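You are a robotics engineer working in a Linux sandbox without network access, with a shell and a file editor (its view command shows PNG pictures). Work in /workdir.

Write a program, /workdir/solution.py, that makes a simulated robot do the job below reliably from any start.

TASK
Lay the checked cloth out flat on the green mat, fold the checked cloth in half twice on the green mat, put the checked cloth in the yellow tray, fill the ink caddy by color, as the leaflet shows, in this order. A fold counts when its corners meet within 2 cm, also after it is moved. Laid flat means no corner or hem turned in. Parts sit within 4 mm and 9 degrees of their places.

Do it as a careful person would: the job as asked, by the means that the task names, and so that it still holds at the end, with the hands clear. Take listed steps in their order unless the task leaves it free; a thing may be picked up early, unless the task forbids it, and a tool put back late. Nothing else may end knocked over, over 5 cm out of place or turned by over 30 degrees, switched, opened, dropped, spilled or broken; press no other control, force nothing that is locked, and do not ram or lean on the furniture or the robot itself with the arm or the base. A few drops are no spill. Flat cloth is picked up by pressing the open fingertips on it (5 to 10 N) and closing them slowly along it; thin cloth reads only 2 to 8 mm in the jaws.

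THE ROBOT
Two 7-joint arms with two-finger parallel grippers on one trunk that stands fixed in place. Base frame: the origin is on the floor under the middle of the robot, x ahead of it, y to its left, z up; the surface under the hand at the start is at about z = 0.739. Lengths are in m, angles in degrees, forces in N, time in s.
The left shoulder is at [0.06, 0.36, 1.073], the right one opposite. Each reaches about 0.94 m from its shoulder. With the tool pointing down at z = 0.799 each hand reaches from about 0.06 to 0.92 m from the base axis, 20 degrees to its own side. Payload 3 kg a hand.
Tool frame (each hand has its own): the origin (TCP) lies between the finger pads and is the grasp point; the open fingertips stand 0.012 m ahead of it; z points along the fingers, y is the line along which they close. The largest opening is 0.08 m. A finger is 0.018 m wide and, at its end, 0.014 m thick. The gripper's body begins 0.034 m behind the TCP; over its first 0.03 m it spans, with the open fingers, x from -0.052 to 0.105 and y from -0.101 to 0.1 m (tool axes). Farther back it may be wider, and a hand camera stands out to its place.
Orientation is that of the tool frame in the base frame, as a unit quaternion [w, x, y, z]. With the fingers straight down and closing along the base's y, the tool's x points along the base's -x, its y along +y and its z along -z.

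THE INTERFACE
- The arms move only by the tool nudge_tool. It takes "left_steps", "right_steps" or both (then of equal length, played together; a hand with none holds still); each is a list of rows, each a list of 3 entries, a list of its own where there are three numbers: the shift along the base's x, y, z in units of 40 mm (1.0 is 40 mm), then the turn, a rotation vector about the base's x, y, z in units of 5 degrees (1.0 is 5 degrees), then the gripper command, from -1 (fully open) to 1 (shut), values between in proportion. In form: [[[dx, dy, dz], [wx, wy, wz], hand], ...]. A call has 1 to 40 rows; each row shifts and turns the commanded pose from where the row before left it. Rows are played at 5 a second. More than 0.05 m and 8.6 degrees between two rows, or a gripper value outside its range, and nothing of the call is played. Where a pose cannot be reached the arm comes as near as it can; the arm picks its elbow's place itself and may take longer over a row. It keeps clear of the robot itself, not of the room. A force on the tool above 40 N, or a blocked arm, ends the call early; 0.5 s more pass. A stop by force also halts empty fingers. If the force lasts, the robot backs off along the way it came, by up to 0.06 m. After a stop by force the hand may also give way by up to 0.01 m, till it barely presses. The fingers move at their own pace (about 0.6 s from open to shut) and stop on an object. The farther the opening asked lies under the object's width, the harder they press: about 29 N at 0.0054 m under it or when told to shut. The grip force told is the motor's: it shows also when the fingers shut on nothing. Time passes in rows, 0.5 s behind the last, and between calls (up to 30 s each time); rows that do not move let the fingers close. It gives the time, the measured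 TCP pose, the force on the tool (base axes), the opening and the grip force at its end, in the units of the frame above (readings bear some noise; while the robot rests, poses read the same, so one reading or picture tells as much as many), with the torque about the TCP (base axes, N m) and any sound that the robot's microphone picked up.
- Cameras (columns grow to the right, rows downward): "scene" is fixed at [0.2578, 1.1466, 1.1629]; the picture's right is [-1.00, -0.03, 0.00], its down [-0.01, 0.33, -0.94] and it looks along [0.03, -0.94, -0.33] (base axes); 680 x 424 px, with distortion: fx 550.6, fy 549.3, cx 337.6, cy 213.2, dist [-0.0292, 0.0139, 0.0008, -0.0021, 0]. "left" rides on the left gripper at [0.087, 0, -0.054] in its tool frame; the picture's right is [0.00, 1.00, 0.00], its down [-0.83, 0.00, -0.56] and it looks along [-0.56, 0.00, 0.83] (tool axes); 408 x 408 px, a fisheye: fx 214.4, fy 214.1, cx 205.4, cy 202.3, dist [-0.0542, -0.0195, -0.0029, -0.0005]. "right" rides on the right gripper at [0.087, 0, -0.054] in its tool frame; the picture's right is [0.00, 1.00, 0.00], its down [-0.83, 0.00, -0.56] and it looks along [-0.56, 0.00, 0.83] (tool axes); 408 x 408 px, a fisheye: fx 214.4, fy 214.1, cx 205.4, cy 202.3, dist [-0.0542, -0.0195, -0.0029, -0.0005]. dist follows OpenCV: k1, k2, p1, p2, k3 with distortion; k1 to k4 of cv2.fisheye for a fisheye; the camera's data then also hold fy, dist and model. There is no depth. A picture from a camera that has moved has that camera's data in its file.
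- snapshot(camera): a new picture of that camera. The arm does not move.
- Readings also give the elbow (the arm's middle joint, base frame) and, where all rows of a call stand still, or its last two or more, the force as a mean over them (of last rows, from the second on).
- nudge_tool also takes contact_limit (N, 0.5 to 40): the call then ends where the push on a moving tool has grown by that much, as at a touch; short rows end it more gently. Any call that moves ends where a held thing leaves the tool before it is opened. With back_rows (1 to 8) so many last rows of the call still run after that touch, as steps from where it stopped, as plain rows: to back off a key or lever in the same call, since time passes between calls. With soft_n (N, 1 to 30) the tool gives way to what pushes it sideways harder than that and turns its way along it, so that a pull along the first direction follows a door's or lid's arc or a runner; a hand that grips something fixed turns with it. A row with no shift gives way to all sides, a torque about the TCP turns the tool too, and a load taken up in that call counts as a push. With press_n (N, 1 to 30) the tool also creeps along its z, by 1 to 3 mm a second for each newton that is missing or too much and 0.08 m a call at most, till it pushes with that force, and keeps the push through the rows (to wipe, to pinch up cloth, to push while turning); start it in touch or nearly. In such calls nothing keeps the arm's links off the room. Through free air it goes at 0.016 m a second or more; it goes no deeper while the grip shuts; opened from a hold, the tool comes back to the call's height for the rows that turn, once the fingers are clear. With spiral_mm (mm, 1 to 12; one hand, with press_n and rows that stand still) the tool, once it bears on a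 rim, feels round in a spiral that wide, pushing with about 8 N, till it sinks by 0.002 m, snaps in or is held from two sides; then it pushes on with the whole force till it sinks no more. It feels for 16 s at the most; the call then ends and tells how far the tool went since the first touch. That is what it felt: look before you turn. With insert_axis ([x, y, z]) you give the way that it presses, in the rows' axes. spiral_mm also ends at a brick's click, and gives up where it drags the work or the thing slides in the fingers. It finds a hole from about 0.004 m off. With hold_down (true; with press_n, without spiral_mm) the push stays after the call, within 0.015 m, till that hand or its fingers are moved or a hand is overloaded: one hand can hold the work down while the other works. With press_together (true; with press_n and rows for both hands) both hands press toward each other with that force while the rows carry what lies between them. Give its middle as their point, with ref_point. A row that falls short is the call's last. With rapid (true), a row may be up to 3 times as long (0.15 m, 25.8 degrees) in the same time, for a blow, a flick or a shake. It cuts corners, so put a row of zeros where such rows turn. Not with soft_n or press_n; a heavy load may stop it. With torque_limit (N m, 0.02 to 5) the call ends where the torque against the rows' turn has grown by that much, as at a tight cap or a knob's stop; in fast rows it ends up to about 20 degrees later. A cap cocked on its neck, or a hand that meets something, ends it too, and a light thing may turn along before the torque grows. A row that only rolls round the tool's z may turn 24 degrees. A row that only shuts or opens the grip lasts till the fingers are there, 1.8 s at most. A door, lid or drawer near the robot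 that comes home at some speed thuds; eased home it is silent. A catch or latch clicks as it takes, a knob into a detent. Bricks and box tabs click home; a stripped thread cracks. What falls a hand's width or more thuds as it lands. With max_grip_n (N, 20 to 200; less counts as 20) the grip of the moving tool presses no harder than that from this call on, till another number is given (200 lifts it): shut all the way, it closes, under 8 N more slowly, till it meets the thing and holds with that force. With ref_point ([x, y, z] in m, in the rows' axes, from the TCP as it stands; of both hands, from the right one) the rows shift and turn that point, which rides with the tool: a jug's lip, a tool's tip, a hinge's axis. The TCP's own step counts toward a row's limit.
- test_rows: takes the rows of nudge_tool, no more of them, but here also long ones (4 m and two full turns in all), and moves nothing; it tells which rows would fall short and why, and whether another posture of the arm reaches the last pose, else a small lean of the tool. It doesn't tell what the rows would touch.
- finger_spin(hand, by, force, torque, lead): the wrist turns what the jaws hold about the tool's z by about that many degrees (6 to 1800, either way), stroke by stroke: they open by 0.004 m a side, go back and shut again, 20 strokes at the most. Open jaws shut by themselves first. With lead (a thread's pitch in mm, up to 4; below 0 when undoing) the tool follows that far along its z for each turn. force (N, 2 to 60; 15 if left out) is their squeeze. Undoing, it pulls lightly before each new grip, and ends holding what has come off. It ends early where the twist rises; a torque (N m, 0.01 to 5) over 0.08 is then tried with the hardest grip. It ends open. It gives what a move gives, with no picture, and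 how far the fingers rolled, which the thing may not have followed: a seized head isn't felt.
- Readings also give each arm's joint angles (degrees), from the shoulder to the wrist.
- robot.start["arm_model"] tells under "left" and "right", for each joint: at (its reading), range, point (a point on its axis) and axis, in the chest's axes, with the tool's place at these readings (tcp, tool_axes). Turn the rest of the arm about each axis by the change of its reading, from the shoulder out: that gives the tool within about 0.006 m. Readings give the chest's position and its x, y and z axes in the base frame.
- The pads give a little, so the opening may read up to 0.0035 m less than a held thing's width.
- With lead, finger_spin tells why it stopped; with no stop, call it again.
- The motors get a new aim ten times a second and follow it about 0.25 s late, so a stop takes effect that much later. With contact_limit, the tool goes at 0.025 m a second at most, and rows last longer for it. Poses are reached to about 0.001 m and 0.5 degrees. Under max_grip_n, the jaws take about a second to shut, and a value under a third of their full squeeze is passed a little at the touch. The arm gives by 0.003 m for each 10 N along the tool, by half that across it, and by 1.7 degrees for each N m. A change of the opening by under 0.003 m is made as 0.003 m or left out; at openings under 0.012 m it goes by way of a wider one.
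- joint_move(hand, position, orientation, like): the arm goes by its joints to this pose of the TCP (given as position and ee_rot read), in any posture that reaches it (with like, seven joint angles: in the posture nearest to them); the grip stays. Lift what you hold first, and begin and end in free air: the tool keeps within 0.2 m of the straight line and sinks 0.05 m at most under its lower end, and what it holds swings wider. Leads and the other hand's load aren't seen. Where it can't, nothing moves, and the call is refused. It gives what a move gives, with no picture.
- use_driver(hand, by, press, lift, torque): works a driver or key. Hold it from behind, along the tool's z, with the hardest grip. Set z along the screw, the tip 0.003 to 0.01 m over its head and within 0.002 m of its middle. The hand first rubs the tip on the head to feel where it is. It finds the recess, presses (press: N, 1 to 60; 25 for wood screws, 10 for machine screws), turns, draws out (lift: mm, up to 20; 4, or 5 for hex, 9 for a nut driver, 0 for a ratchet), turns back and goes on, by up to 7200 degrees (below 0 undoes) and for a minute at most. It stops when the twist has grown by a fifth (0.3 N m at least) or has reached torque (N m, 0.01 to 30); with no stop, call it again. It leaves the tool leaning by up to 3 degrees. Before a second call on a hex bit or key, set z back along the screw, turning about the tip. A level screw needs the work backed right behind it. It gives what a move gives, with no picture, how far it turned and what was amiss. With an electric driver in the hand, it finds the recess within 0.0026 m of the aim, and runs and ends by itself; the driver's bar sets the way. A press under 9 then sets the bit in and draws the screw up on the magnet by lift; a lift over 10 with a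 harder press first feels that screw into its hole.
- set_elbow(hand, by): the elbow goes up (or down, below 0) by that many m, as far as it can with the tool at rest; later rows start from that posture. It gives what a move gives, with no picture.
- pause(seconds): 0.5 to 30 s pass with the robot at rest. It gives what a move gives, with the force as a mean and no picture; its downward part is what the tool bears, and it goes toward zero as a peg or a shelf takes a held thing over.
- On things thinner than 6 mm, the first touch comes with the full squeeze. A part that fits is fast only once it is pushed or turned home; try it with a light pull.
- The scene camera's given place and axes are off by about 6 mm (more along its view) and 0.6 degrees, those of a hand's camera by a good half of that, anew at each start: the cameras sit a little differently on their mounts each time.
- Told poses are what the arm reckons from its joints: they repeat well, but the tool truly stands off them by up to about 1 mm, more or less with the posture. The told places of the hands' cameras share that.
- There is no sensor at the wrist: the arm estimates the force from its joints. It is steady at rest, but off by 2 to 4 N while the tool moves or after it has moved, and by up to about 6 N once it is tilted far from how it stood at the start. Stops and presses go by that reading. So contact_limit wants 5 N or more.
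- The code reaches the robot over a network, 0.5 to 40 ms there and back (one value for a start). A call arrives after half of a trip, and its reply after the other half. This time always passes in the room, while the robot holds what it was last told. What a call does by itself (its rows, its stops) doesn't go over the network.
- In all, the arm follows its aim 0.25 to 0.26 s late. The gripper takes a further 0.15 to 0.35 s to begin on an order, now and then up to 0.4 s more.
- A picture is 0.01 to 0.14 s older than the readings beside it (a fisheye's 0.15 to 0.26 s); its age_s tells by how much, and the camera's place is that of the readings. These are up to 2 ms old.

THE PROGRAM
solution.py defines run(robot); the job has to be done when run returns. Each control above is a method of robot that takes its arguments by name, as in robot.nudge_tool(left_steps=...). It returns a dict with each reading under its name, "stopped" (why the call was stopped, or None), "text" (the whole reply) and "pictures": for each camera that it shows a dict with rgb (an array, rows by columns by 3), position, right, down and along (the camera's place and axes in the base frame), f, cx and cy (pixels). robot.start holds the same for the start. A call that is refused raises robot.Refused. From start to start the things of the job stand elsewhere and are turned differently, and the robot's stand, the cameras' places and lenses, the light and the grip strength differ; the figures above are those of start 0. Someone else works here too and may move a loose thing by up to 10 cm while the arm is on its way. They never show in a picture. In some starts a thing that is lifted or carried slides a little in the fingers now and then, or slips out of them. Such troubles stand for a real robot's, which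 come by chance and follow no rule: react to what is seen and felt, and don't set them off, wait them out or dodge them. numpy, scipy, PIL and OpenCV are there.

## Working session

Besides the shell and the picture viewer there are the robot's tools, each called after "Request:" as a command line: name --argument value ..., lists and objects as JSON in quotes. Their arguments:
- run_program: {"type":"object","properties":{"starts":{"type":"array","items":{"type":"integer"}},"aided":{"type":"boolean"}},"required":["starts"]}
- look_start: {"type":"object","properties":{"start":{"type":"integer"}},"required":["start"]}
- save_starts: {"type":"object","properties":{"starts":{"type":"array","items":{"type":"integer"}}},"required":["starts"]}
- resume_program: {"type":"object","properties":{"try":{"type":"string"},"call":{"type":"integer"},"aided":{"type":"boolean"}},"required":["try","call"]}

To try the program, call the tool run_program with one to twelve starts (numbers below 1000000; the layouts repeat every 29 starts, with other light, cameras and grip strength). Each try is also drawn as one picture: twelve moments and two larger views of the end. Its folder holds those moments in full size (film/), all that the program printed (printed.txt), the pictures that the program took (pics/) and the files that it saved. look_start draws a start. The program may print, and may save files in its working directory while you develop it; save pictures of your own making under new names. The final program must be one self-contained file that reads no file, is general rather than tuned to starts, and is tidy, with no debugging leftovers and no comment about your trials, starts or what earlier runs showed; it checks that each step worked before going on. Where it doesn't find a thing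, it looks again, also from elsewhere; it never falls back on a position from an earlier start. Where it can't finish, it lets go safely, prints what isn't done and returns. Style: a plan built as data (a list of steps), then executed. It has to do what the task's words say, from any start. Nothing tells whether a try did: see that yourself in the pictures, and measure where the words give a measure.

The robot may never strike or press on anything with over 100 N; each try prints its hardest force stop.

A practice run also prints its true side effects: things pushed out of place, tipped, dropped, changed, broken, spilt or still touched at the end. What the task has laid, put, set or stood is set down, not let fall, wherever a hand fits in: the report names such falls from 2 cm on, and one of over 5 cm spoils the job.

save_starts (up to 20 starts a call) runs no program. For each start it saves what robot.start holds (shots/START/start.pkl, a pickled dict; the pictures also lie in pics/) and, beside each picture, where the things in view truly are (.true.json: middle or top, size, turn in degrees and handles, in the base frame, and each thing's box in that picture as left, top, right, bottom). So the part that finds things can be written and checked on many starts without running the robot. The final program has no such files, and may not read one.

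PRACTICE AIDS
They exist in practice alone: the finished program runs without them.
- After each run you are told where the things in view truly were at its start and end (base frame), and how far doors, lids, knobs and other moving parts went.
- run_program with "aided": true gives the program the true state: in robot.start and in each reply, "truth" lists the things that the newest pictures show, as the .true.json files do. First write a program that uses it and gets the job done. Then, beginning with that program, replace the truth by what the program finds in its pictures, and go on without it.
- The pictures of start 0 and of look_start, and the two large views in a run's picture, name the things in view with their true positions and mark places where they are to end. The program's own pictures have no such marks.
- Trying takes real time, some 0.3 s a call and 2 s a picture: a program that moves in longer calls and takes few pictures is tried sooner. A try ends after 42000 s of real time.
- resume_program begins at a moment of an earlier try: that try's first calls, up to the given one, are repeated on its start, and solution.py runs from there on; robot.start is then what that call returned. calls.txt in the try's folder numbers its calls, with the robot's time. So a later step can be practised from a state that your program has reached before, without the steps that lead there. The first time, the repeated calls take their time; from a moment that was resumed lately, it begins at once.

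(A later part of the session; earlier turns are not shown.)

```bash
cd /workdir && cat src/30_arms.py && cat src/90_plan.py && sed -n 150,260p src/40_table.py
```

```text
# ---------------------------------------------------------------- arms

class Arms:
    """Moves the two hands by absolute poses and openings, and takes their cameras' pictures."""
    ROW_TIME = 0.2
    WRIST_BACK, WRIST_ASIDE = 0.207, 0.088
    STRETCH_RANGE = (0.235, 0.712)

    def __init__(self, robot):
        self.robot = robot
        self.state = robot.start
        chest = np.array(robot.start["chest position"])
        self.shoulder = {h: chest + [0.06, 0.36 * SIDE[h], 0.0] for h in HANDS}
        self.asked_opening = {h: FULL_OPENING for h in HANDS}
        self.mount = {h: np.zeros(6) for h in HANDS}

    def pose(self, hand):
        w, x, y, z = self.state[hand + "_ee_rot"]
        return Pose(np.array(self.state[hand + "_position"]), Rotation.from_quat([x, y, z, w]))

    def opening(self, hand):
        return self.state[hand + "_opening"]

    def picture(self, hand):
        data = self.robot.snapshot(camera=hand)["pictures"][hand]
        return Picture(data, self.pose(hand), self.opening(hand), self.mount[hand])

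    def bearing(self, hand, xy):
        return angle_of(np.asarray(xy)[:2] - self.shoulder[hand][:2])

    def twist(self, hand, pose):
        """How far the wrist is rolled from the middle of its range."""
        return wrap(pose.yaw - self.bearing(hand, pose.p) + 45 * SIDE[hand])

    def reserve(self, hand, *poses):
        """How much reach is left at the worst of the poses; below 0 where one is out of reach."""
        least = np.inf
        for pose in poses:
            x, y, z = pose.r.inv().apply(self.shoulder[hand] - pose.p)
            stretch = np.hypot(np.hypot(x, y) - self.WRIST_ASIDE, z + self.WRIST_BACK)
            least = min(least, stretch - self.STRETCH_RANGE[0], self.STRETCH_RANGE[1] - stretch,
                        (152 - abs(self.twist(hand, pose))) * 0.004)
        return least

    def within_reach(self, hand, pose, reserve=0.02):
        """The pose, shifted along the line from the shoulder as little as it takes to reach it."""
        outward = at(heading(self.bearing(hand, pose.p)), 0)
        options = (pose.shifted(outward * shift) for shift in sorted(np.arange(-100, 60) * 0.005, key=abs))
        return next((option for option in options if self.reserve(hand, option) >= reserve), pose)

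    @staticmethod
    def row(last, pose, opening):
        return [((pose.p - last.p) / 0.04).tolist(), ((pose.r * last.r.inv()).as_rotvec(degrees=True) / 5).tolist(),
                float(np.clip(1 - 2 * opening / FULL_OPENING, -1, 1))]

    def can_reach(self, hand, poses):
        """Whether the robot says that the hand gets through all the poses."""
        rows = [self.row(last, pose, self.asked_opening[hand]) for last, pose in zip([self.pose(hand)] + poses, poses)]
        return "fall short" not in self.robot.test_rows(**{hand + "_steps": rows})["text"]

    def play(self, tracks, **options):
        """Plays a list of (pose, opening) for each hand, a row for each entry. Tells why it stopped, if it did."""
        rows = {}
        for hand, track in tracks.items():
            before = [self.pose(hand)] + [pose for pose, _ in track]
            rows[hand] = [self.row(last, *entry) for last, entry in zip(before, track)]
            self.asked_opening[hand] = track[-1][1]
        for first in range(0, max(map(len, rows.values())), 40):
            steps = {hand + "_steps": rows[hand][first:first + 40] for hand in rows}
            self.state = self.robot.nudge_tool(**steps, **options)
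            if self.state["stopped"]:
                break
        return self.state["stopped"]

    def between(self, hand, start, goal, share):
        """A pose on the way to the goal, with the wrist rolling the way round that its range allows."""
        roll = (self.twist(hand, goal) - self.twist(hand, start)
                + wrap(self.bearing(hand, goal.p) - self.bearing(hand, start.p)))
        if abs(wrap(goal.yaw - start.yaw)) < 20:
            roll = wrap(goal.yaw - start.yaw)
        pose = start.towards(Pose(goal.p, turn(UP, -roll) * goal.r), share)
        return Pose(pose.p, turn(UP, roll * share) * pose.r)

    def glide(self, goals, speed=0.2, opening=None, **options):
        """One straight move of each given hand, easing off at the end. Tells why it stopped, if it did."""
        starts = {hand: self.pose(hand) for hand in goals}
        rows = 1.0
        for hand, goal in goals.items():
            distance, angle = starts[hand].gap(self.between(hand, starts[hand], goal, 0.1))
            rows = max(rows, 10 * distance / (speed * self.ROW_TIME), 10 * angle / 7.5)
        pace = np.ones(int(np.ceil(rows)))
        if speed > 0.06 and rows > 1:
            pace = np.r_[0.5, pace[1:], 0.45, 0.15]
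        shares = np.cumsum(pace) / pace.sum()
        return self.play({hand: [(self.between(hand, starts[hand], goal, share),
                                  self.asked_opening[hand] if opening is None else opening) for share in shares]
                          for hand, goal in goals.items()}, **options)

    def move(self, goals, speed=0.2, opening=None, within=0.004):
        """Brings each given hand to its goal, or raises Trouble."""
        for _ in range(3):
            stopped = self.glide(goals, speed, opening)
            gaps = np.array([self.pose(hand).gap(goal) for hand, goal in goals.items()]).max(0)
            if gaps[0] <= within and gaps[1] <= 0.5 + 400 * within:
                return
            if stopped and "force" in stopped:
                raise Trouble("a hand met something on its way")
        if gaps[0] > within + 0.006 or gaps[1] > 5:
            raise Trouble("a hand cannot reach its goal")

    def lift(self, hands, height, speed=0.15):
        self.move({hand: self.pose(hand).raised(height) for hand in hands}, speed, within=0.01)

    def set_opening(self, hands, opening, **options):
        return self.play({hand: [(self.pose(hand), opening)] for hand in hands}, **options)

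    def swing_elbow_out(self, hand):
        """Close to the shoulder, the arm presses steadily only with its elbow low."""
        above = self.state[hand + "_elbow"][2] - self.shoulder[hand][2]
        if np.linalg.norm((self.pose(hand).p - self.shoulder[hand])[:2]) < 0.42 and above > 0.18:
            self.state = self.robot.set_elbow(hand=hand, by=0.16 - above)

    def is_wound_up(self, hand, way):
        """Whether a joint would come near the end of its range on the way."""
        start, angles = self.pose(hand), self.state[hand + "_joint angles"]
        if abs(angles[0] + wrap(self.bearing(hand, way[-1].p) - self.bearing(hand, start.p))) > 160:
            return True
        return angles[5] < 5 and not self.can_reach(hand, [
            self.between(hand, last, pose, share) for last, pose in zip([start] + way, way) for share in (0.33, 0.67, 1.0)])

    def unwind(self, hand, pose):
        """Brings the hand to the pose by the arm's joints, with the elbow up over the shoulder."""
        self.state = self.robot.joint_move(hand=hand, position=pose.p.tolist(), like=[0, 0, 0, 130, 0, 55, 0],
                                           orientation=np.roll(pose.r.as_quat(), 1).tolist())

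    def touch_down(self, hand, goal, force=5.0, speed=0.015):
        """Goes slowly towards the goal until the hand meets something; tells whether it did."""
        return bool(self.glide({hand: goal}, speed, contact_limit=force))




# ---------------------------------------------------------------- the plan

@dataclass
class Step:
    """A step of the job: what it is to bring about, how it is done and checked, and how the hands let go if it fails."""
    goal: str
    act: Callable
    holds: Callable
    attempts: int
    let_go: Callable = lambda: None
    spoils_last: bool = False


def make_plan(robot):
    table = Table(Arms(robot))
    cloth, filler = Cloth(table), Filler(table)
    release = cloth.fingers.release
    return [
        Step("find the mat and the table's edge", table.survey, lambda: table.edge is not None, 3),
        Step("lay the cloth out flat on the mat", cloth.lay_flat, cloth.is_flat, 4, release),
        Step("fold the cloth in half", cloth.fold_once, cloth.is_halved, 5, release, spoils_last=True),
        Step("fold the cloth in half again", cloth.fold_again, cloth.is_quartered, 4, release, spoils_last=True),
        Step("put the cloth in the tray", cloth.stow, cloth.is_stowed, 3, release, spoils_last=True),
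        Step("fill the ink caddy by colour", filler.fill, filler.caddy.is_filled, 14, filler.release),
        Step("take the hands clear", table.withdraw, table.hands_clear, 2),
    ]


def execute(plan, troubles):
    """Does the steps in order; after a failure it goes on from the last result that still holds. Gives the steps left."""
    def attempt(action):
        try:
            return action()
        except troubles as trouble:
            print(f"Trouble: {trouble}")

    done = 0
    while done < len(plan) and plan[done].attempts:
        step = plan[done]
        step.attempts -= 1
        attempt(step.act)
        attempt(step.let_go)
        if attempt(step.holds):
            print(f"Done: {step.goal}")
            done += 1
        else:
            while plan[done].spoils_last and not attempt(plan[done - 1].holds):
                done -= 1
    return plan[done:]


def run(robot):
    *job, retreat = make_plan(robot)
    troubles = (Trouble, robot.Refused)
    for step in execute(job, troubles) + execute([retreat], troubles):
        print(f"Not done: {step.goal}")
    def unwind(self, hand):
        ahead = Pose(at(self.arms.shoulder[hand][:2] + [0.44, 0.0], self.z + 0.3), facing(0))
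        self.make_room(hand, ahead.p)
        self.arms.glide({hand: Pose(ahead.p, self.arms.pose(hand).r)})
        self.arms.unwind(hand, ahead)

    def way_to(self, hand, goal):
        """The poses that lead to the goal. Where the straight way leaves the arm's reach, the hand turns at an easy distance."""
        arms, start = self.arms, self.arms.pose(hand)
        if arms.reserve(hand, *(arms.between(hand, start, goal, share) for share in np.linspace(0.1, 0.9, 9))) >= 0:
            return [goal]
        easy = arms.shoulder[hand][:2] + 0.55 * heading(arms.bearing(hand, (start.p + goal.p) / 2))
        return [Pose(at(easy, max(start.p[2], goal.p[2])), r) for r in (start.r, goal.r)] + [goal]

    def short_of_leaflet(self, pose):
        """The pose, drawn back as far as it takes to keep the gripper off the leaflet, which leans behind the mat."""
        x, y = self.mat.local(pose.body).T
        excess = (x - MAT_SIZE[0] / 2 - (pose.body[:, 2] - self.z) / LEAFLET_SLOPE).max() + 0.02
        return pose.shifted(at(self.mat.axes[0], 0) * -excess) if excess > 0 and y.min() < 0.19 else pose

    def look_from(self, hand, pose):
        pose = self.arms.within_reach(hand, self.short_of_leaflet(pose))
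        self.make_room(hand, pose.p)
        self.travel({hand: pose}, FULL_OPENING if self.arms.asked_opening[hand] else 0.0)
        return self.arms.picture(hand)

    def look_at(self, hand, xy, height, yaw=None, lean=-12.0):
        """A picture of the spot xy from about that height."""
        yaw = self.arms.bearing(hand, xy) if yaw is None else yaw
        eye = at(xy - heading(yaw) * 0.05 * height, self.z + height)
        poses = [Pose(eye - r.apply(CAMERA), r) for r in (facing(yaw, lean + more) for more in (0, 7, 14))]
        return self.look_from(hand, max(poses, key=lambda pose: min(self.arms.reserve(hand, pose), 0.02)))

    def nearer_hand(self, xy):
        return min(HANDS, key=lambda hand: abs(np.linalg.norm(xy - self.arms.shoulder[hand][:2]) - 0.45))

    def find_mat(self):
        arms = self.arms
        pictures = [arms.picture(hand) for hand in HANDS]
        for aside in (0.22, 0.6, None):
            self.mat = rough_mat(pictures)
            if self.mat is not None:
                return
            if aside is not None:
                self.travel({h: Pose(np.array([0.45, aside * SIDE[h], 1.15]), facing(0)) for h in HANDS})
                pictures += [arms.picture(hand) for hand in HANDS]
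        raise Trouble("the green mat is not to be seen")

    def survey(self):
        """Finds the mat, feels its height, and learns from its edges how the cameras sit on the hands."""
        self.find_mat()
        feeler = self.nearer_hand(self.mat.centre)
        views = {}
        for hand in (OTHER[feeler], feeler):
            bearing = self.arms.bearing(hand, self.mat.centre)
            views[hand] = [self.look_at(hand, self.mat.centre, height, bearing + swing * SIDE[hand], lean)
                           for height, swing, lean in ((0.24, 50, -20), (0.32, 0, -10), (0.18, -30, 5),
                                                       (0.22, -100, -15))]
        self.fit_cameras(views, height_felt=False)
        self.feel_mat(feeler, views[feeler])
        self.fit_cameras(views, height_felt=True)
        self.find_edge()

    def find_edge(self):
        """Finds how far before the mat's middle the table ends."""
        spot = self.mat.world([-MAT_SIZE[0] / 2, 0.0])
        band = Grid(Rect(spot - self.mat.axes[0] * 0.045, np.array([0.08, 0.36]), self.mat.yaw), 0.001)
        rgb, seen = plan_view([self.look_at(self.nearer_hand(spot), spot, 0.22, self.mat.yaw)], band, self.z)
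        rise = np.percentile(np.gradient(rgb.min(-1), axis=0) * seen, 65, axis=1)
        self.edge = self.mat.local(band.xy[ndimage.gaussian_filter1d(rise, 1.0).argmax(), 0])[0]

    def feel_mat(self, hand, pictures):
        grid = Grid(self.mat, 0.005)
        rgb, _ = plan_view(pictures, grid, self.mat_z)
        room = ndimage.distance_transform_edt(np.pad(grid.closed(greenness(rgb) > 0.12, 0.005), 1))[1:-1, 1:-1]
        spot = grid.world(np.unravel_index(room.argmax(), room.shape))
        pose = Pose(at(spot, self.mat_z + FINGERTIP), facing(self.arms.pose(hand).yaw))
        self.travel({hand: pose.raised(0.018)}, opening=0.02)
        if not self.arms.touch_down(hand, pose.raised(-0.02)):
            raise Trouble("the mat is not where it was seen")
        self.mat_z = self.arms.pose(hand).p[2] - FINGERTIP
        self.arms.lift([hand], 0.1)

    def fit_cameras(self, views, height_felt):
        edges = {hand: [mat_edge_pixels(picture) for picture in views[hand]] for hand in HANDS}

        def unpack(v):
            mat = Rect(self.mat.centre + v[:2] * 0.01, MAT_SIZE + v[4] * 0.001, self.mat.yaw + v[2])
            z = self.mat_z + (0.0 if height_felt else v[3] * 0.01)
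            return mat, z, dict(zip(HANDS, v[5:].reshape(2, 6) * MOUNT_SPREAD))

        def misses(v):
            mat, z, mounts = unpack(v)
            out = []
            for hand in HANDS:
                for picture, pixels in zip(views[hand], edges[hand]):
                    picture.remount(mounts[hand])
                    points = picture.on_level(pixels, z)
                    pixel_size = ((points - picture.eye) ** 2).sum(1) / (picture.eye[2] - z) / picture.focal[0]
                    out.append(mat.inset(points) / pixel_size)
            return np.concatenate(out)

        v = np.zeros(17)
        for gate, scale in ((15.0, 2.0), (2.0, 0.4)):
            near = np.abs(misses(v)) < gate
            if near.sum() < 600:
                raise Trouble("the mat's edges are not to be made out")
            v = least_squares(lambda v: np.r_[misses(v)[near], 0.3 * v], v, loss="soft_l1", f_scale=scale).x
        self.mat, self.mat_z, self.arms.mount = unpack(v)
```

```bash
cd /workdir && cat exp/dev.py exp/devh.py | head -120; wc -l runs/168_start20/moves.txt; grep -n -i "stop" runs/168_start20/moves.txt | head -20 | cut -c1-330
```

```text
# ---- development hooks
import pickle, os, time, sys, traceback
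_T0 = time.time(); _N = [0]; TRUTH = {}
np.set_printoptions(precision=4, suppress=True, linewidth=200)
def log(*a):
    with open('log.txt', 'a') as f: print(*a, file=f)
_picture = Arms.picture
def _pic(self, hand):
    o = self.robot.snapshot(camera=hand)
    for t in o.get('truth') or []: TRUTH.setdefault(t['name'], {}).update(t)
    p = Picture(o["pictures"][hand], self.pose(hand), self.opening(hand), self.mount[hand])
    names = [f.name for f in traceback.extract_stack()[:-1] if f.filename == __file__ or 'solution' in f.filename]
    names = [n for n in names if n not in ('run', 'look_at', 'look_from', '<listcomp>', '<lambda>', '_w')]
    _N[0] += 1; p.number = _N[0]
    pickle.dump(dict(o, tool=(p.tool.p, p.tool.r.as_quat()), opening=p.opening, mount=self.mount[hand], clock=self.state['clock'], table=getattr(self, 'tab', None) and self.tab.mat and (self.tab.mat.centre, self.tab.mat.size, self.tab.mat.yaw, self.tab.mat_z)),
                open('snap%03d_%s_%s.pkl' % (_N[0], hand[0], '.'.join(names[-2:])), 'wb'))
    return p
Arms.picture = _pic
_play = Arms.play
def _pl(self, tracks, **k):
    s = _play(self, tracks, **k)
    extra = [l for l in self.state['text'].split('\n') if not l.startswith(('stops so far', 'left_', 'right_', 'chest', 'clock', 'left joints', 'right joints'))]
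    with open('moves.txt', 'a') as f:
        print('%.1f' % self.state['clock'], '%.0f' % (time.time() - _T0), '.'.join(x.name for x in traceback.extract_stack()[-5:-1]), k, *[(h, len(t), t[-1][0].p, self.pose(h).p, '%.1f' % self.pose(h).gap(t[-1][0])[1], self.opening(h), self.state[h + '_gripper_force'], self.state[h + '_contact_force'], self.state[h + '_joint angles']) for h, t in tracks.items()], extra, file=f)
    if extra and 'as much as was asked' not in extra[0] and not ('press_n' in k and 'left the tool' in extra[0]): log('   !! %.1f' % self.state['clock'], '.'.join(x.name for x in traceback.extract_stack()[-4:-1]), ' | '.join(extra)[:110])
    return s
Arms.play = _pl
_tinit = Table.__init__
def _ti(self, arms): _tinit(self, arms); arms.tab = self
Table.__init__ = _ti
_survey = Table.survey
def _sv(self):
    key = '/workdir/exp/cal_%s.pkl' % os.getcwd().split('start')[-1]
    if self.arms.robot.start.get('clock', 1) > 0:
        c, s, y, self.mat_z, self.arms.mount = pickle.load(open(key, 'rb')); self.mat = Rect(c, s, y); self.edge = -0.2045
        self.arms.asked_opening = {h: self.arms.opening(h) if self.arms.state[h + '_gripper_force'] < 2 else 0 for h in HANDS}
        return
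    _survey(self)
    pickle.dump((self.mat.centre, self.mat.size, self.mat.yaw, self.mat_z, self.arms.mount), open(key, 'wb'))
    log('survey', self.mat, '%.4f' % self.mat_z, self.arms.mount, TRUTH.get('green mat'))
Table.survey = _sv
def true_cloth():
    return np.array(TRUTH['checked cloth']['own_corners']) if 'checked cloth' in TRUTH else None
def mm(v): return str((np.asarray(v) * 1000).round().astype(int).tolist()).replace(' ', '')
def variant():
    k = int(open('/workdir/exp/k').read()); open('/workdir/exp/k', 'w').write(str(k + 1)); return k
def scene(a, tag='', focus=None, zoom=70, quietly=False):
    o = a.robot.snapshot(camera='scene')
    for t in o.get('truth') or []: TRUTH.setdefault(t['name'], {}).update(t)
    _N[0] += 1
    c = TRUTH.get('checked cloth')
    if focus is None and c: focus = np.array(c['centre']) + [0, 0, 0.02]
    pickle.dump(dict(o, focus=focus, zoom=zoom), open('snap%03d_s_%s.pkl' % (_N[0], tag), 'wb'))
    if c and tag and not quietly: log('  #%d %s' % (_N[0], tag), (true_cloth() * 1000).round().astype(int).tolist(), 'top', c['top_z'], 'open', c['lies_open'])
    return true_cloth()
def quiet(f):
    def _w(robot):
        try: f(robot)
        except Exception as e:
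            open('crash.txt', 'w').write(traceback.format_exc()); print('CRASH', repr(e), [(x.name, x.lineno) for x in traceback.extract_tb(e.__traceback__)[-4:]])
    return _w
def fold_report():
    c = true_cloth() * 1000
    m, t = TRUTH['green mat'], TRUTH.get('yellow tray')
    ref = t if t and np.linalg.norm(c.mean(0)[:2] / 1000 - (t.get('centre') or t['top'])[:2]) < 0.14 else m
    c = np.c_[Rect(np.zeros(2), 0, wrap(ref['yaw'], 90)).local(c), c[:, 2]]
    D = np.linalg.norm(c[:, None] - c, axis=-1); P = np.linalg.norm((c[:, None] - c)[..., :2], axis=-1)
    if D.max() < 90: return 'ALL4 %.0f ' % D.max() + mm((c[[2, 3, 0]] - c[1]) / 1000) + ' x%.0f' % c[0, 0]
    for pairs in (((0, 1), (3, 2)), ((0, 3), (1, 2))):
        if max(D[p] for p in pairs) < 90: return 'HALF ' + mm([(c[i] - c[j]) / 1000 for i, j in pairs])
    return 'sides ' + str([int(D[i, i - 1]) for i in range(4)])
def watch(cls, name, pic=True):
    f = getattr(cls, name)
    def _w(self, *a, **k):
        try: return f(self, *a, **k)
        finally:
            ar = self.arms
            aided = 'truth' in ar.robot.start
            if aided: scene(ar, name, quietly=True)
            log('%.0f' % ar.state['clock'], 'c%d' % _CALLS[0], '#%d' % _N[0], name, *[round(ar.opening(h) * 1000, 1) for h in HANDS if 0 < ar.opening(h) < 0.012], *([fold_report(), 'top %.0f' % (1000 * (TRUTH['checked cloth']['top_z'] - ar.tab.mat_z)), TRUTH['checked cloth']['lies_open']] if aided else []))
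    setattr(cls, name, _w)
_CALLS = [0]
_ainit = Arms.__init__
class _Counted:
    def __init__(s, r): s._r = r
    def __getattr__(s, n):
        v = getattr(s._r, n)
        if n in ('start', 'Refused'): return v
        _CALLS[0] += 1; return v
def _ai(self, robot): _ainit(self, _Counted(robot))
Arms.__init__ = _ai
_sinit = Sight.__init__
def _si(self, table, pictures, *a, **k):
    _sinit(self, table, pictures, *a, **k); r = self.rect
    log('   sight', [p.number for p in pictures], 'at', mm(table.mat.local(r.centre)), 'size', mm(r.size), 'yaw %.1f' % (r.yaw - table.mat.yaw), 'area %.2f' % (self.area / CLOTH_SIDE ** 2), 'gaps', mm(self.corner_gaps()))
Sight.__init__ = _si
_follow = Sight.follow
def _fo(self, frame, outline):
    m = _follow(self, frame, outline); log('   follow', mm(frame.local(m.world([0.15, 0])) - [0.15, 0]), '%.1f' % (m.yaw - frame.yaw)); return m
Sight.follow = _fo
WATCH = ('pinch', 'unpleat', 'pat', 'slide', 'let_go')
for _n in WATCH: watch(Fingers, _n)
watch(Fingers, 'take_overhang')
START = int(os.getcwd().split('start')[-1])
def closeup(t, xy, yaw, hand=None, h=0.022):
    a = t.arms; r = facing(yaw, 22)
    pose = on_tips(np.asarray(xy)[:2] + 0.005 * heading(yaw), t.mat_z + h, r)
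    hand = hand or max(HANDS, key=lambda k: min(a.reserve(k, pose), 0.05) + 0.001 * SIDE[k])
    if a.reserve(hand, pose) < 0.01: return
    t.make_room(hand, xy); t.travel({hand: pose}, FULL_OPENING); a.picture(hand)
def loc(t):
    c=true_cloth();return mm(np.c_[t.mat.local(c),c[:,2]-t.mat_z])
def hrep(t,tag):
    scene(t.arms,tag,zoom=130,quietly=True);log('%.0f'%t.arms.state['clock'],'c%d'%_CALLS[0],'#%d'%_N[0],tag,loc(t),TRUTH['checked cloth']['lies_open'])
155 runs/168_start20/moves.txt
16:39.5 35 survey.feel_mat.touch_down.glide {'contact_limit': 5.0} ('right', 13, array([ 0.4731, -0.4764,  0.741 ]), array([ 0.4734, -0.4765,  0.7596]), '0.4', 0.0205, 0.0, [0.5, -0.7, -0.8], [-21.8, 23.0, 3.9, 147.7, -11.1, 9.6, -93.3]) ["stopped in row 9 (right hand): the force on the tool changed by as much as was asked; the 
23:55.9 64 comb.land.touch_down.glide {'contact_limit': 5.0} ('right', 8, array([ 0.3808, -0.1256,  0.7516]), array([ 0.3804, -0.1254,  0.7644]), '0.4', 0.0601, 0.1, [-0.1, 1.3, 0.6], [-45.0, 55.2, 65.1, 145.9, -87.9, 48.2, 41.8]) ["stopped in row 5 (right hand): the force on the tool changed by as much as was asked; the command
34:92.3 173 comb.land.touch_down.glide {'contact_limit': 5.0} ('right', 8, array([ 0.4287, -0.3825,  0.7516]), array([ 0.4295, -0.3827,  0.7644]), '0.4', 0.0597, 0.0, [-0.9, 0.8, 2.5], [-89.2, 56.0, 66.2, 150.0, -90.7, 49.2, -45.2]) ["stopped in row 6 (right hand): the force on the tool changed by as much as was asked; the comma
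37:107.8 226 open_out._w.comb.drag {'press_n': 6} ('right', 28, array([ 0.5154, -0.4235,  0.766 ]), array([ 0.3352, -0.4358,  0.764 ]), '1.3', 0.0597, 0.1, [0.5, -1.2, -0.2], [-83.1, 34.9, 59.2, 153.1, -56.6, 52.7, 27.3]) ['stopped in row 8 (right hand): the force on the tool passed its limit at 67 N (the readings are from after
38:109.6 232 open_out._w.comb.drag {'press_n': 6} ('right', 24, array([ 0.5154, -0.4235,  0.764 ]), array([ 0.3589, -0.4342,  0.7631]), '1.5', 0.0601, 0.0, [0.7, -0.7, 3.6], [-79.2, 37.1, 58.0, 149.0, -54.8, 54.9, 26.9]) ['stopped in row 7 (right hand): the force on the tool passed its limit at 42 N (the readings are from after 
47:128.7 264 comb.land.touch_down.glide {'contact_limit': 5.0} ('right', 7, array([ 0.4089, -0.4424,  0.7516]), array([ 0.4093, -0.4422,  0.7622]), '0.0', 0.0601, 0.1, [1.1, 1.3, 2.0], [-101.3, 57.7, 66.7, 151.8, -93.0, 51.0, -86.1]) ["stopped in row 6 (right hand): the force on the tool changed by as much as was asked; the comm
50:146.2 315 open_out._w.comb.drag {'press_n': 6} ('right', 28, array([ 0.5154, -0.4235,  0.764 ]), array([ 0.3152, -0.4361,  0.7638]), '0.1', 0.0601, 0.2, [1.0, -1.6, -0.9], [-87.9, 34.7, 60.8, 156.2, -58.3, 51.6, 26.3]) ['stopped in row 6 (right hand): the force on the tool passed its limit at 75 N (the readings are from after
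51:147.7 320 open_out._w.comb.drag {'press_n': 6} ('right', 27, array([ 0.5154, -0.4235,  0.7638]), array([ 0.3263, -0.4363,  0.7643]), '0.2', 0.0597, 0.0, [2.1, -1.5, -0.5], [-86.4, 35.4, 60.5, 154.5, -57.5, 52.4, 26.2]) ['stopped in row 5 (right hand): the force on the tool passed its limit at 68 N (the readings are from after
52:149.1 324 open_out._w.comb.drag {'press_n': 6} ('right', 25, array([ 0.5154, -0.4235,  0.7643]), array([ 0.338 , -0.4363,  0.7633]), '0.1', 0.0601, 0.2, [-0.6, -0.2, 5.5], [-84.5, 36.5, 59.8, 152.6, -56.8, 53.3, 26.0]) ['stopped in row 5 (right hand): the force on the tool passed its limit at 60 N (the readings are from after
53:150.9 329 open_out._w.comb.drag {'press_n': 6} ('right', 24, array([ 0.5154, -0.4235,  0.7633]), array([ 0.3612, -0.435 ,  0.7636]), '0.3', 0.0597, 0.0, [1.1, -1.2, -0.6], [-81.0, 38.2, 58.9, 148.9, -55.6, 54.9, 26.2]) ['stopped in row 7 (right hand): the force on the tool passed its limit at 96 N (the readings are from after
54:152.4 334 open_out._w.comb.drag {'press_n': 6} ('right', 21, array([ 0.5154, -0.4235,  0.7636]), array([ 0.3715, -0.4344,  0.7643]), '0.2', 0.0601, 0.2, [-0.3, -1.9, 1.1], [-79.5, 38.9, 58.6, 147.1, -54.7, 55.8, 26.0]) ['stopped in row 5 (right hand): the force on the tool passed its limit at 61 N (the readings are from after
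55:153.9 339 open_out._w.comb.drag {'press_n': 6} ('right', 20, array([ 0.5154, -0.4235,  0.7643]), array([ 0.3833, -0.4339,  0.7639]), '0.2', 0.0601, 0.0, [0.2, 0.3, 0.6], [-77.8, 39.8, 58.1, 145.2, -54.0, 56.7, 25.8]) ['stopped in row 6 (right hand): the force on the tool passed its limit at 47 N (the readings are from after t
64:171.5 367 comb.land.touch_down.glide {'contact_limit': 5.0} ('right', 8, array([ 0.4565, -0.4624,  0.7516]), array([ 0.4569, -0.4626,  0.7635]), '0.5', 0.0601, 0.1, [1.5, 0.2, 1.6], [-94.0, 56.2, 64.7, 143.6, -86.5, 49.0, -58.6]) ["stopped in row 6 (right hand): the force on the tool changed by as much as was asked; the comma
67:186.3 405 open_out._w.comb.drag {'press_n': 6} ('right', 28, array([ 0.5154, -0.4235,  0.7635]), array([ 0.3081, -0.4372,  0.7633]), '0.7', 0.0601, 0.0, [-0.5, -0.1, 0.0], [-86.4, 32.0, 59.4, 157.5, -57.3, 49.8, 26.2]) ['stopped in row 5 (right hand): the force on the tool passed its limit at 61 N (the readings are from after
68:187.7 409 open_out._w.comb.drag {'press_n': 6} ('right', 27, array([ 0.5154, -0.4235,  0.7633]), array([ 0.3166, -0.4372,  0.763 ]), '1.0', 0.0601, 0.1, [-0.3, -0.1, 0.9], [-84.9, 32.8, 58.9, 156.0, -56.7, 50.6, 26.2]) ['stopped in row 5 (right hand): the force on the tool passed its limit at 48 N (the readings are from after
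69:189.3 414 open_out._w.comb.drag {'press_n': 6} ('right', 26, array([ 0.5154, -0.4235,  0.763 ]), array([ 0.3303, -0.4366,  0.7628]), '1.1', 0.0597, 0.0, [0.6, -0.8, 1.5], [-82.7, 33.9, 58.3, 153.7, -55.7, 51.8, 26.1]) ['stopped in row 6 (right hand): the force on the tool passed its limit at 41 N (the readings are from after 
70:191.2 420 open_out._w.comb.drag {'press_n': 6} ('right', 25, array([ 0.5154, -0.4235,  0.7628]), array([ 0.3545, -0.4351,  0.7626]), '1.3', 0.0597, 0.1, [0.3, -0.4, -0.2], [-78.8, 36.0, 57.3, 149.6, -54.0, 54.1, 25.6]) ['stopped in row 7 (right hand): the force on the tool passed its limit at 48 N (the readings are from after
79:208.5 450 comb.land.touch_down.glide {'contact_limit': 5.0} ('right', 7, array([ 0.4797, -0.4705,  0.7516]), array([ 0.48  , -0.4703,  0.7623]), '0.2', 0.0601, 0.1, [-1.5, 0.7, -0.1], [-84.5, 47.8, 58.0, 139.9, -78.0, 40.0, -49.0]) ["stopped in row 6 (right hand): the force on the tool changed by as much as was asked; the com
82:223.0 493 open_out._w.comb.drag {'press_n': 6} ('right', 28, array([ 0.5154, -0.4235,  0.7645]), array([ 0.3266, -0.4352,  0.7631]), '1.3', 0.0597, 0.2, [-0.1, 2.1, 0.5], [-72.5, 25.7, 50.2, 155.6, -47.1, 44.5, 20.8]) ['stopped in row 7 (right hand): the force on the tool passed its limit at 60 N (the readings are from after 
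83:224.8 499 open_out._w.comb.drag {'press_n': 6} ('right', 25, array([ 0.5154, -0.4235,  0.7631]), array([ 0.3477, -0.4342,  0.7631]), '1.6', 0.0597, 0.1, [2.0, 0.7, 3.8], [-69.6, 27.8, 49.5, 151.8, -45.9, 47.2, 20.6]) ['stopped in row 7 (right hand): the force on the tool passed its limit at 49 N (the readings are from after t
```

```bash
cd /workdir && sed -n 24,30p runs/168_start20/moves.txt | cut -c1-700; echo; sed -n 35,39p runs/168_start20/moves.txt | cut -c1-700; grep -c "passed its limit" runs/16[78]_start*/moves.txt; cat runs/168_start20/log.txt | grep -v '!!' | head -40
```

```text
66.2 105 open_out._w.comb.drag {'press_n': 6} ('right', 42, array([ 0.5154, -0.4235,  0.767 ]), array([ 0.5162, -0.4245,  0.7656]), '1.1', 0.0601, 1.3, [-0.5, 1.0, 7.4], [-62.0, 51.8, 54.9, 120.5, -49.6, 68.0, 22.7]) []
72.4 127 open_out._w.comb.drag {'press_n': 6} ('right', 28, array([ 0.3014, -0.4375,  0.7656]), array([ 0.3021, -0.4387,  0.7674]), '0.7', 0.0601, 0.1, [2.0, 0.6, 0.5], [-86.1, 28.5, 59.1, 159.0, -54.4, 47.5, 23.6]) []
78.5 151 open_out._w.comb.drag {'press_n': 6} ('right', 28, array([ 0.5154, -0.4235,  0.7674]), array([ 0.5126, -0.4229,  0.7652]), '0.6', 0.0597, 0.1, [-2.2, -0.2, 17.6], [-57.6, 47.2, 50.3, 121.5, -45.0, 64.8, 20.5]) []
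79.9 154 comb.lift.move.glide {} ('right', 4, array([ 0.5126, -0.4229,  0.8152]), array([ 0.5119, -0.4236,  0.8089]), '0.5', 0.0597, 0.2, [1.0, -1.2, 0.7], [-60.6, 41.2, 54.5, 123.5, -40.3, 67.1, 18.5]) []
80.7 155 look_from.travel.move.glide {} ('right', 1, array([ 0.5119, -0.4236,  0.8546]), array([ 0.5114, -0.4231,  0.8551]), '0.3', 0.0597, 0.1, [1.3, -1.6, -0.2], [-65.4, 36.4, 60.8, 124.5, -36.2, 70.6, 16.5]) []
82.0 156 look_from.travel.move.glide {} ('right', 4, array([ 0.4902, -0.4251,  0.9437]), array([ 0.4905, -0.4252,  0.9436]), '0.3', 0.0799, 0.0, [1.6, 0.6, -0.6], [-101.9, 21.2, 95.0, 138.2, -26.9, 59.6, 8.8]) []
83.5 158 look_from.travel.move.glide {} ('right', 5, array([ 0.5899, -0.4186,  0.9437]), array([ 0.5895, -0.418 ,  0.9428]), '0.3', 0.0799, 0.1, [1.1, -0.7, -0.9], [-67.3, 29.1, 66.3, 118.4, -30.3, 65.7, 12.2]) []

99.7 198 open_out._w.comb.drag {'press_n': 6} ('right', 34, array([ 0.5154, -0.4235,  0.767 ]), array([ 0.5145, -0.4241,  0.7642]), '0.6', 0.0597, 0.0, [0.7, 1.5, 5.8], [-63.2, 53.7, 56.7, 120.5, -52.6, 70.1, 25.4]) []
105.8 220 open_out._w.comb.drag {'press_n': 6} ('right', 28, array([ 0.3014, -0.4375,  0.7642]), array([ 0.3022, -0.4373,  0.766 ]), '0.3', 0.0597, 0.1, [0.6, -1.4, -1.4], [-89.8, 32.4, 61.4, 158.5, -57.8, 50.0, 25.1]) []
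107.8 226 open_out._w.comb.drag {'press_n': 6} ('right', 28, array([ 0.5154, -0.4235,  0.766 ]), array([ 0.3352, -0.4358,  0.764 ]), '1.3', 0.0597, 0.1, [0.5, -1.2, -0.2], [-83.1, 34.9, 59.2, 153.1, -56.6, 52.7, 27.3]) ['stopped in row 8 (right hand): the force on the tool passed its limit at 67 N (the readings are from after the stop); the commanded pose is now the measured one']
109.6 232 open_out._w.comb.drag {'press_n': 6} ('right', 24, array([ 0.5154, -0.4235,  0.764 ]), array([ 0.3589, -0.4342,  0.7631]), '1.5', 0.0601, 0.0, [0.7, -0.7, 3.6], [-79.2, 37.1, 58.0, 149.0, -54.8, 54.9, 26.9]) ['stopped in row 7 (right hand): the force on the tool passed its limit at 42 N (the readings are from after the stop); the commanded pose is now the measured one']
114.4 246 open_out._w.comb.drag {'press_n': 6} ('right', 21, array([ 0.5154, -0.4235,  0.7631]), array([ 0.5118, -0.4237,  0.7628]), '1.2', 0.0597, 0.0, [-4.9, -3.0, 18.3], [-58.9, 48.8, 51.8, 121.4, -48.0, 66.0, 23.7]) []
runs/167_start15/moves.txt:0
runs/167_start20/moves.txt:4
runs/167_start4/moves.txt:0
runs/168_start20/moves.txt:34
runs/168_start33/moves.txt:0
runs/168_start44/moves.txt:0
runs/168_start49/moves.txt:7
survey Rect(centre=array([ 0.4718, -0.4564]), size=array([0.3656, 0.4056]), yaw=np.float64(3.742527329925733)) 0.7466 {'left': array([-0.0035, -0.0031, -0.0022, -0.0075,  0.0106,  0.0035]), 'right': array([ 0.004 , -0.001 ,  0.0047, -0.0102, -0.0037, -0.0024])} {'name': 'green mat', 'top': [0.472, -0.456, 0.747], 'size': [0.41, 0.37], 'yaw': -86.0}
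>> Done: find the mat and the table's edge
   sight [12] at [-87,317] size [119,140] yaw -43.1 area 0.18 gaps [28,0,15,4]
80 c42 #13 ROUND comb [[52,79,1],[-167,100,15],[-38,75,1],[117,18,1]] 0.38
   sight [14, 15] at [-30,49] size [259,140] yaw 5.4 area 0.37 gaps [23,1,13,12]
116 c59 #16 ROUND comb [[8,-63,1],[-38,136,12],[-66,40,1],[-39,-129,1]] 0.44
   sight [17, 18] at [-37,-8] size [179,229] yaw 37.1 area 0.42 gaps [2,9,11,61]
159 c81 #19 ROUND comb [[8,-90,1],[85,68,11],[-59,41,1],[-51,-146,1]] 0.43
   sight [20, 21] at [-5,-45] size [196,217] yaw 4.8 area 0.42 gaps [3,8,22,69]
197 c100 #22 ROUND comb [[-8,-83,1],[125,36,10],[-19,53,1],[-51,-150,1]] 0.44
   sight [23, 24] at [9,-56] size [193,222] yaw -7.8 area 0.42 gaps [3,7,18,70]
231 c116 #25 ROUND comb [[16,-72,1],[138,44,11],[-3,56,1],[-50,-141,1]] 0.41
   sight [26, 27] at [33,-50] size [187,214] yaw -6.2 area 0.40 gaps [1,18,18,65]
269 c135 #28 ROUND comb [[-132,-32,1],[101,-62,11],[78,83,1],[-204,18,-1]] 0.55
   sight [29, 30] at [-39,10] size [270,174] yaw 13.3 area 0.52 gaps [5,9,32,11]
306 c153 #31 ROUND comb [[-158,-95,1],[34,-164,11],[122,-37,1],[-155,0,1]] 0.51
   sight [32, 33] at [-10,-38] size [278,160] yaw -4.2 area 0.49 gaps [1,7,8,48]
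342 c171 #34 ROUND comb [[-168,-30,7],[1,-173,11],[119,-84,1],[-108,10,1]] 0.51
   sight [35, 36] at [7,-40] size [252,192] yaw -32.5 area 0.49 gaps [0,50,4,44]
>> Trouble: the cloth does not open out
   sight [37, 38] at [6,-40] size [252,190] yaw -32.4 area 0.49 gaps [1,48,4,44]
   sight [39] at [5,-40] size [251,191] yaw -32.4 area 0.49 gaps [1,49,5,44]
   sight [40] at [6,-40] size [253,188] yaw -32.1 area 0.48 gaps [1,48,5,45]
>> Trouble: a hand met something on its way
   sight [41, 42] at [-126,-32] size [170,196] yaw -32.1 area 0.33 gaps [1,8,65,2]
>> Done: take the hands clear
>> Not done: lay the cloth out flat on the mat
>> Not done: fold the cloth in half
>> Not done: fold the cloth in half again
>> Not done: put the cloth in the tray
```

```bash
cd /workdir && cat tools/rf.py; sed -n 75,149p src/40_table.py; cat tools/hp.py; grep -n "def facing" -A8 src/10_geometry.py; grep -n "def on_tips" -A8 src/*.py
```

```text
import glob,pickle
from sol import *
class R: start={'chest position':[0,0,1.073]}
a=Arms(R);L={}
for f in glob.glob('/workdir/exp/cal_*.pkl'):
    c,s,y,z,_=pickle.load(open(f,'rb'));L[int(f.split('_')[-1][:-4])%29]=(Rect(c,s,y),z)
for k in sorted(L):
    m,z=L[k];out='%2d %.2f %5.2f %3.0f'%(k,*m.centre,m.yaw)
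    for h in HANDS:
        end=m.shifted([-0.2245,0.03+0.12*SIDE[h]]);out+=' |'
        for lean in (0,-15,12):
            H=Hold(h,-90*SIDE[h],lean)
            ts=[t for t,d in DIPS if a.reserve(h,*[H.pose(end,0,z+q,t,0.08) for q in (-d-0.005,0.1)])>0.01]
            gs=[t for t in (-34,-26,-18,-10,-2,6) if a.reserve(h,H.pose(end,0.32,z+0.025,t,0.06))>0.01]
            out+=' %3s %3s;'%(ts[0] if ts else '-',gs[0] if gs else '-')
        out+=' d%.2f'%np.linalg.norm(end.centre-a.shoulder[h][:2])
    print(out)
    rise = np.clip((profile - dark) / np.maximum(light - dark, 1), 0, 1)
    edge = rim + outward * (steps[-1] + 0.25 - 0.5 * rise.sum(1, keepdims=True))
    return edge[light[:, 0] > 1.8 * dark[:, 0], ::-1]


class Table:
    """Knows where the mat lies and how high, and brings the hands and their cameras about over it."""

    def __init__(self, arms):
        self.arms = arms
        self.mat = self.edge = None
        self.mat_z = ROUGH_TABLE_Z + MAT_THICKNESS

    @property
    def z(self):
        return self.mat_z - MAT_THICKNESS

    def shortfall(self, hand, spots, r):
        """How much reach the hand lacks to work at all the spots with this orientation."""
        poses = [on_tips(xy, self.mat_z + height, r) for xy in spots for height in (0.0, 0.1)]
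        return max(0.018 - self.arms.reserve(hand, *poses), 0.0)

    def leaning(self, hand, spots, yaw, lean=0.0):
        """The orientation along yaw, as near to the given lean as lets the hand work at all the spots."""
        leans = sorted(range(-40, 23, 2), key=lambda other: abs(other - lean))
        return min((facing(yaw, other) for other in leans), key=lambda r: self.shortfall(hand, spots, r))

    def stance(self, spots, yaws, hands=HANDS):
        """The hand that suits work at the spots best, and its orientation at each: along one of the yaws or against it."""
        def strain(option):
            hand, rs = option
            twist = max(abs(self.arms.twist(hand, on_tips(xy, self.z, r))) for xy, r in zip(spots, rs))
            distance = np.linalg.norm(np.mean(spots, 0) - self.arms.shoulder[hand][:2])
            return (max(200 * self.shortfall(hand, [xy], r) + 8 * (1 + r.apply(UP)[2]) for xy, r in zip(spots, rs))
                    + (twist / 150) ** 2 + abs(distance - 0.5))

        return min(((hand, [self.leaning(hand, [xy], yaw + flip) for xy in spots])
                    for hand, yaw, flip in product(hands, yaws, (0, 180))), key=strain)

    def rest_pose(self, hand, clear_of):
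        """A place for an idle hand, up and well to its own side of the given point."""
        aside = np.clip(SIDE[hand] * clear_of[1] + 0.42, 0.30, 0.85)
        xy = np.array([0.38, SIDE[hand] * aside])
        return Pose(at(xy, self.z + 0.27), facing(self.arms.bearing(hand, xy)))

    def make_room(self, hand, xy):
        """Takes the other hand out of the way of work at xy, unless it holds something."""
        other = OTHER[hand]
        now, rest = self.arms.pose(other), self.rest_pose(other, xy)
        if self.arms.asked_opening[other] and SIDE[other] * (rest.p[1] - now.p[1]) > 0.07:
            self.travel({other: rest})

    def withdraw(self):
        self.travel({hand: self.rest_pose(hand, self.mat.centre) for hand in HANDS}, FULL_OPENING, clearance=0.15)

    def hands_clear(self):
        return all(self.arms.pose(hand).p[2] > self.z + 0.15 for hand in HANDS)

    def travel(self, goals, opening=None, clearance=0.11, speed=0.24):
        """Takes hands to their goals, keeping that high over the table on the way."""
        def lifted(pose):
            return pose.raised(max(0.0, self.z + clearance - pose.p[2]))

        arms = self.arms
        if any(arms.pose(hand).p[2] < self.z + clearance - 0.01 for hand in goals):
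            arms.move({hand: lifted(arms.pose(hand)) for hand in goals}, speed, within=0.01)
        for hand, goal in goals.items():
            if arms.asked_opening[hand] and arms.is_wound_up(hand, self.way_to(hand, lifted(goal))):
                self.unwind(hand)
            for pose in self.way_to(hand, lifted(goal))[:-1]:
                arms.move({hand: pose}, speed, within=0.02)
        arms.move({hand: lifted(pose) for hand, pose in goals.items()}, speed, opening, within=0.008)
        if any(pose.p[2] < self.z + clearance for pose in goals.values()):
            arms.move(goals, min(speed, 0.15))

import sys,re,glob,collections
for d in sorted(glob.glob('/workdir/runs/%s*'%sys.argv[1])):
    out=[];bad=collections.Counter()
    for l in open(d+'/log.txt'):
        l=l.rstrip()
        if m:=re.match(r'\d+ (c\d+) (#\d+) ROUND (.*) \[\[.*\]\] (\S+)',l): out.append('%s%s %s %s'%(m[1],m[2],m[3].replace('span ',''),m[4][1:]))
        elif m:=re.match(r'\s+!! \S+ (\S+) (.*)',l):
            k=re.search(r'stretched|other arm|the oth|joint \d|passed its limit|blocked|left the tool',m[2]);bad[m[1].split('.')[0]+':'+(k[0] if k else m[2][:25])]+=1
        elif re.match(r'>> [TC]',l): out.append(l[3:50])
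        elif 'SQ' in l: out.append(l.strip())
        elif m:=re.match(r'\d+ (c\d+) (#\d+) (pat|fold_again|stow) (.*?)( x-?\d+)? top',l): out.append(' '.join(m.groups()[:4]))
    print(d.split('/')[-1],'|'.join(out),dict(bad) or '')
30:def facing(yaw, lean=0.0):
31-    """Fingers down with the camera behind them, seen along yaw; lean swings the fingertips ahead."""
32-    return turn(UP, yaw) * turn([0, 1, 0], 180.0 - lean)
33-
34-
35-@dataclass
36-class Pose:
37-    p: np.ndarray
38-    r: Rotation
src/10_geometry.py:71:def on_tips(xy, z, r):
src/10_geometry.py-72-    """The pose that has the fingertips over xy and their lowest edge at the height z."""
src/10_geometry.py-73-    edge = FINGER_WIDTH / 2 * abs(r.apply([1, 0, 0])[2])
src/10_geometry.py-74-    return Pose(at(xy, z + edge) - r.apply(UP) * FINGERTIP, r)
src/10_geometry.py-75-
src/10_geometry.py-76-
src/10_geometry.py-77-@dataclass
src/10_geometry.py-78-class Rect:
src/10_geometry.py-79-    """A rectangle in the plan view; size[0] lies along yaw."""
```

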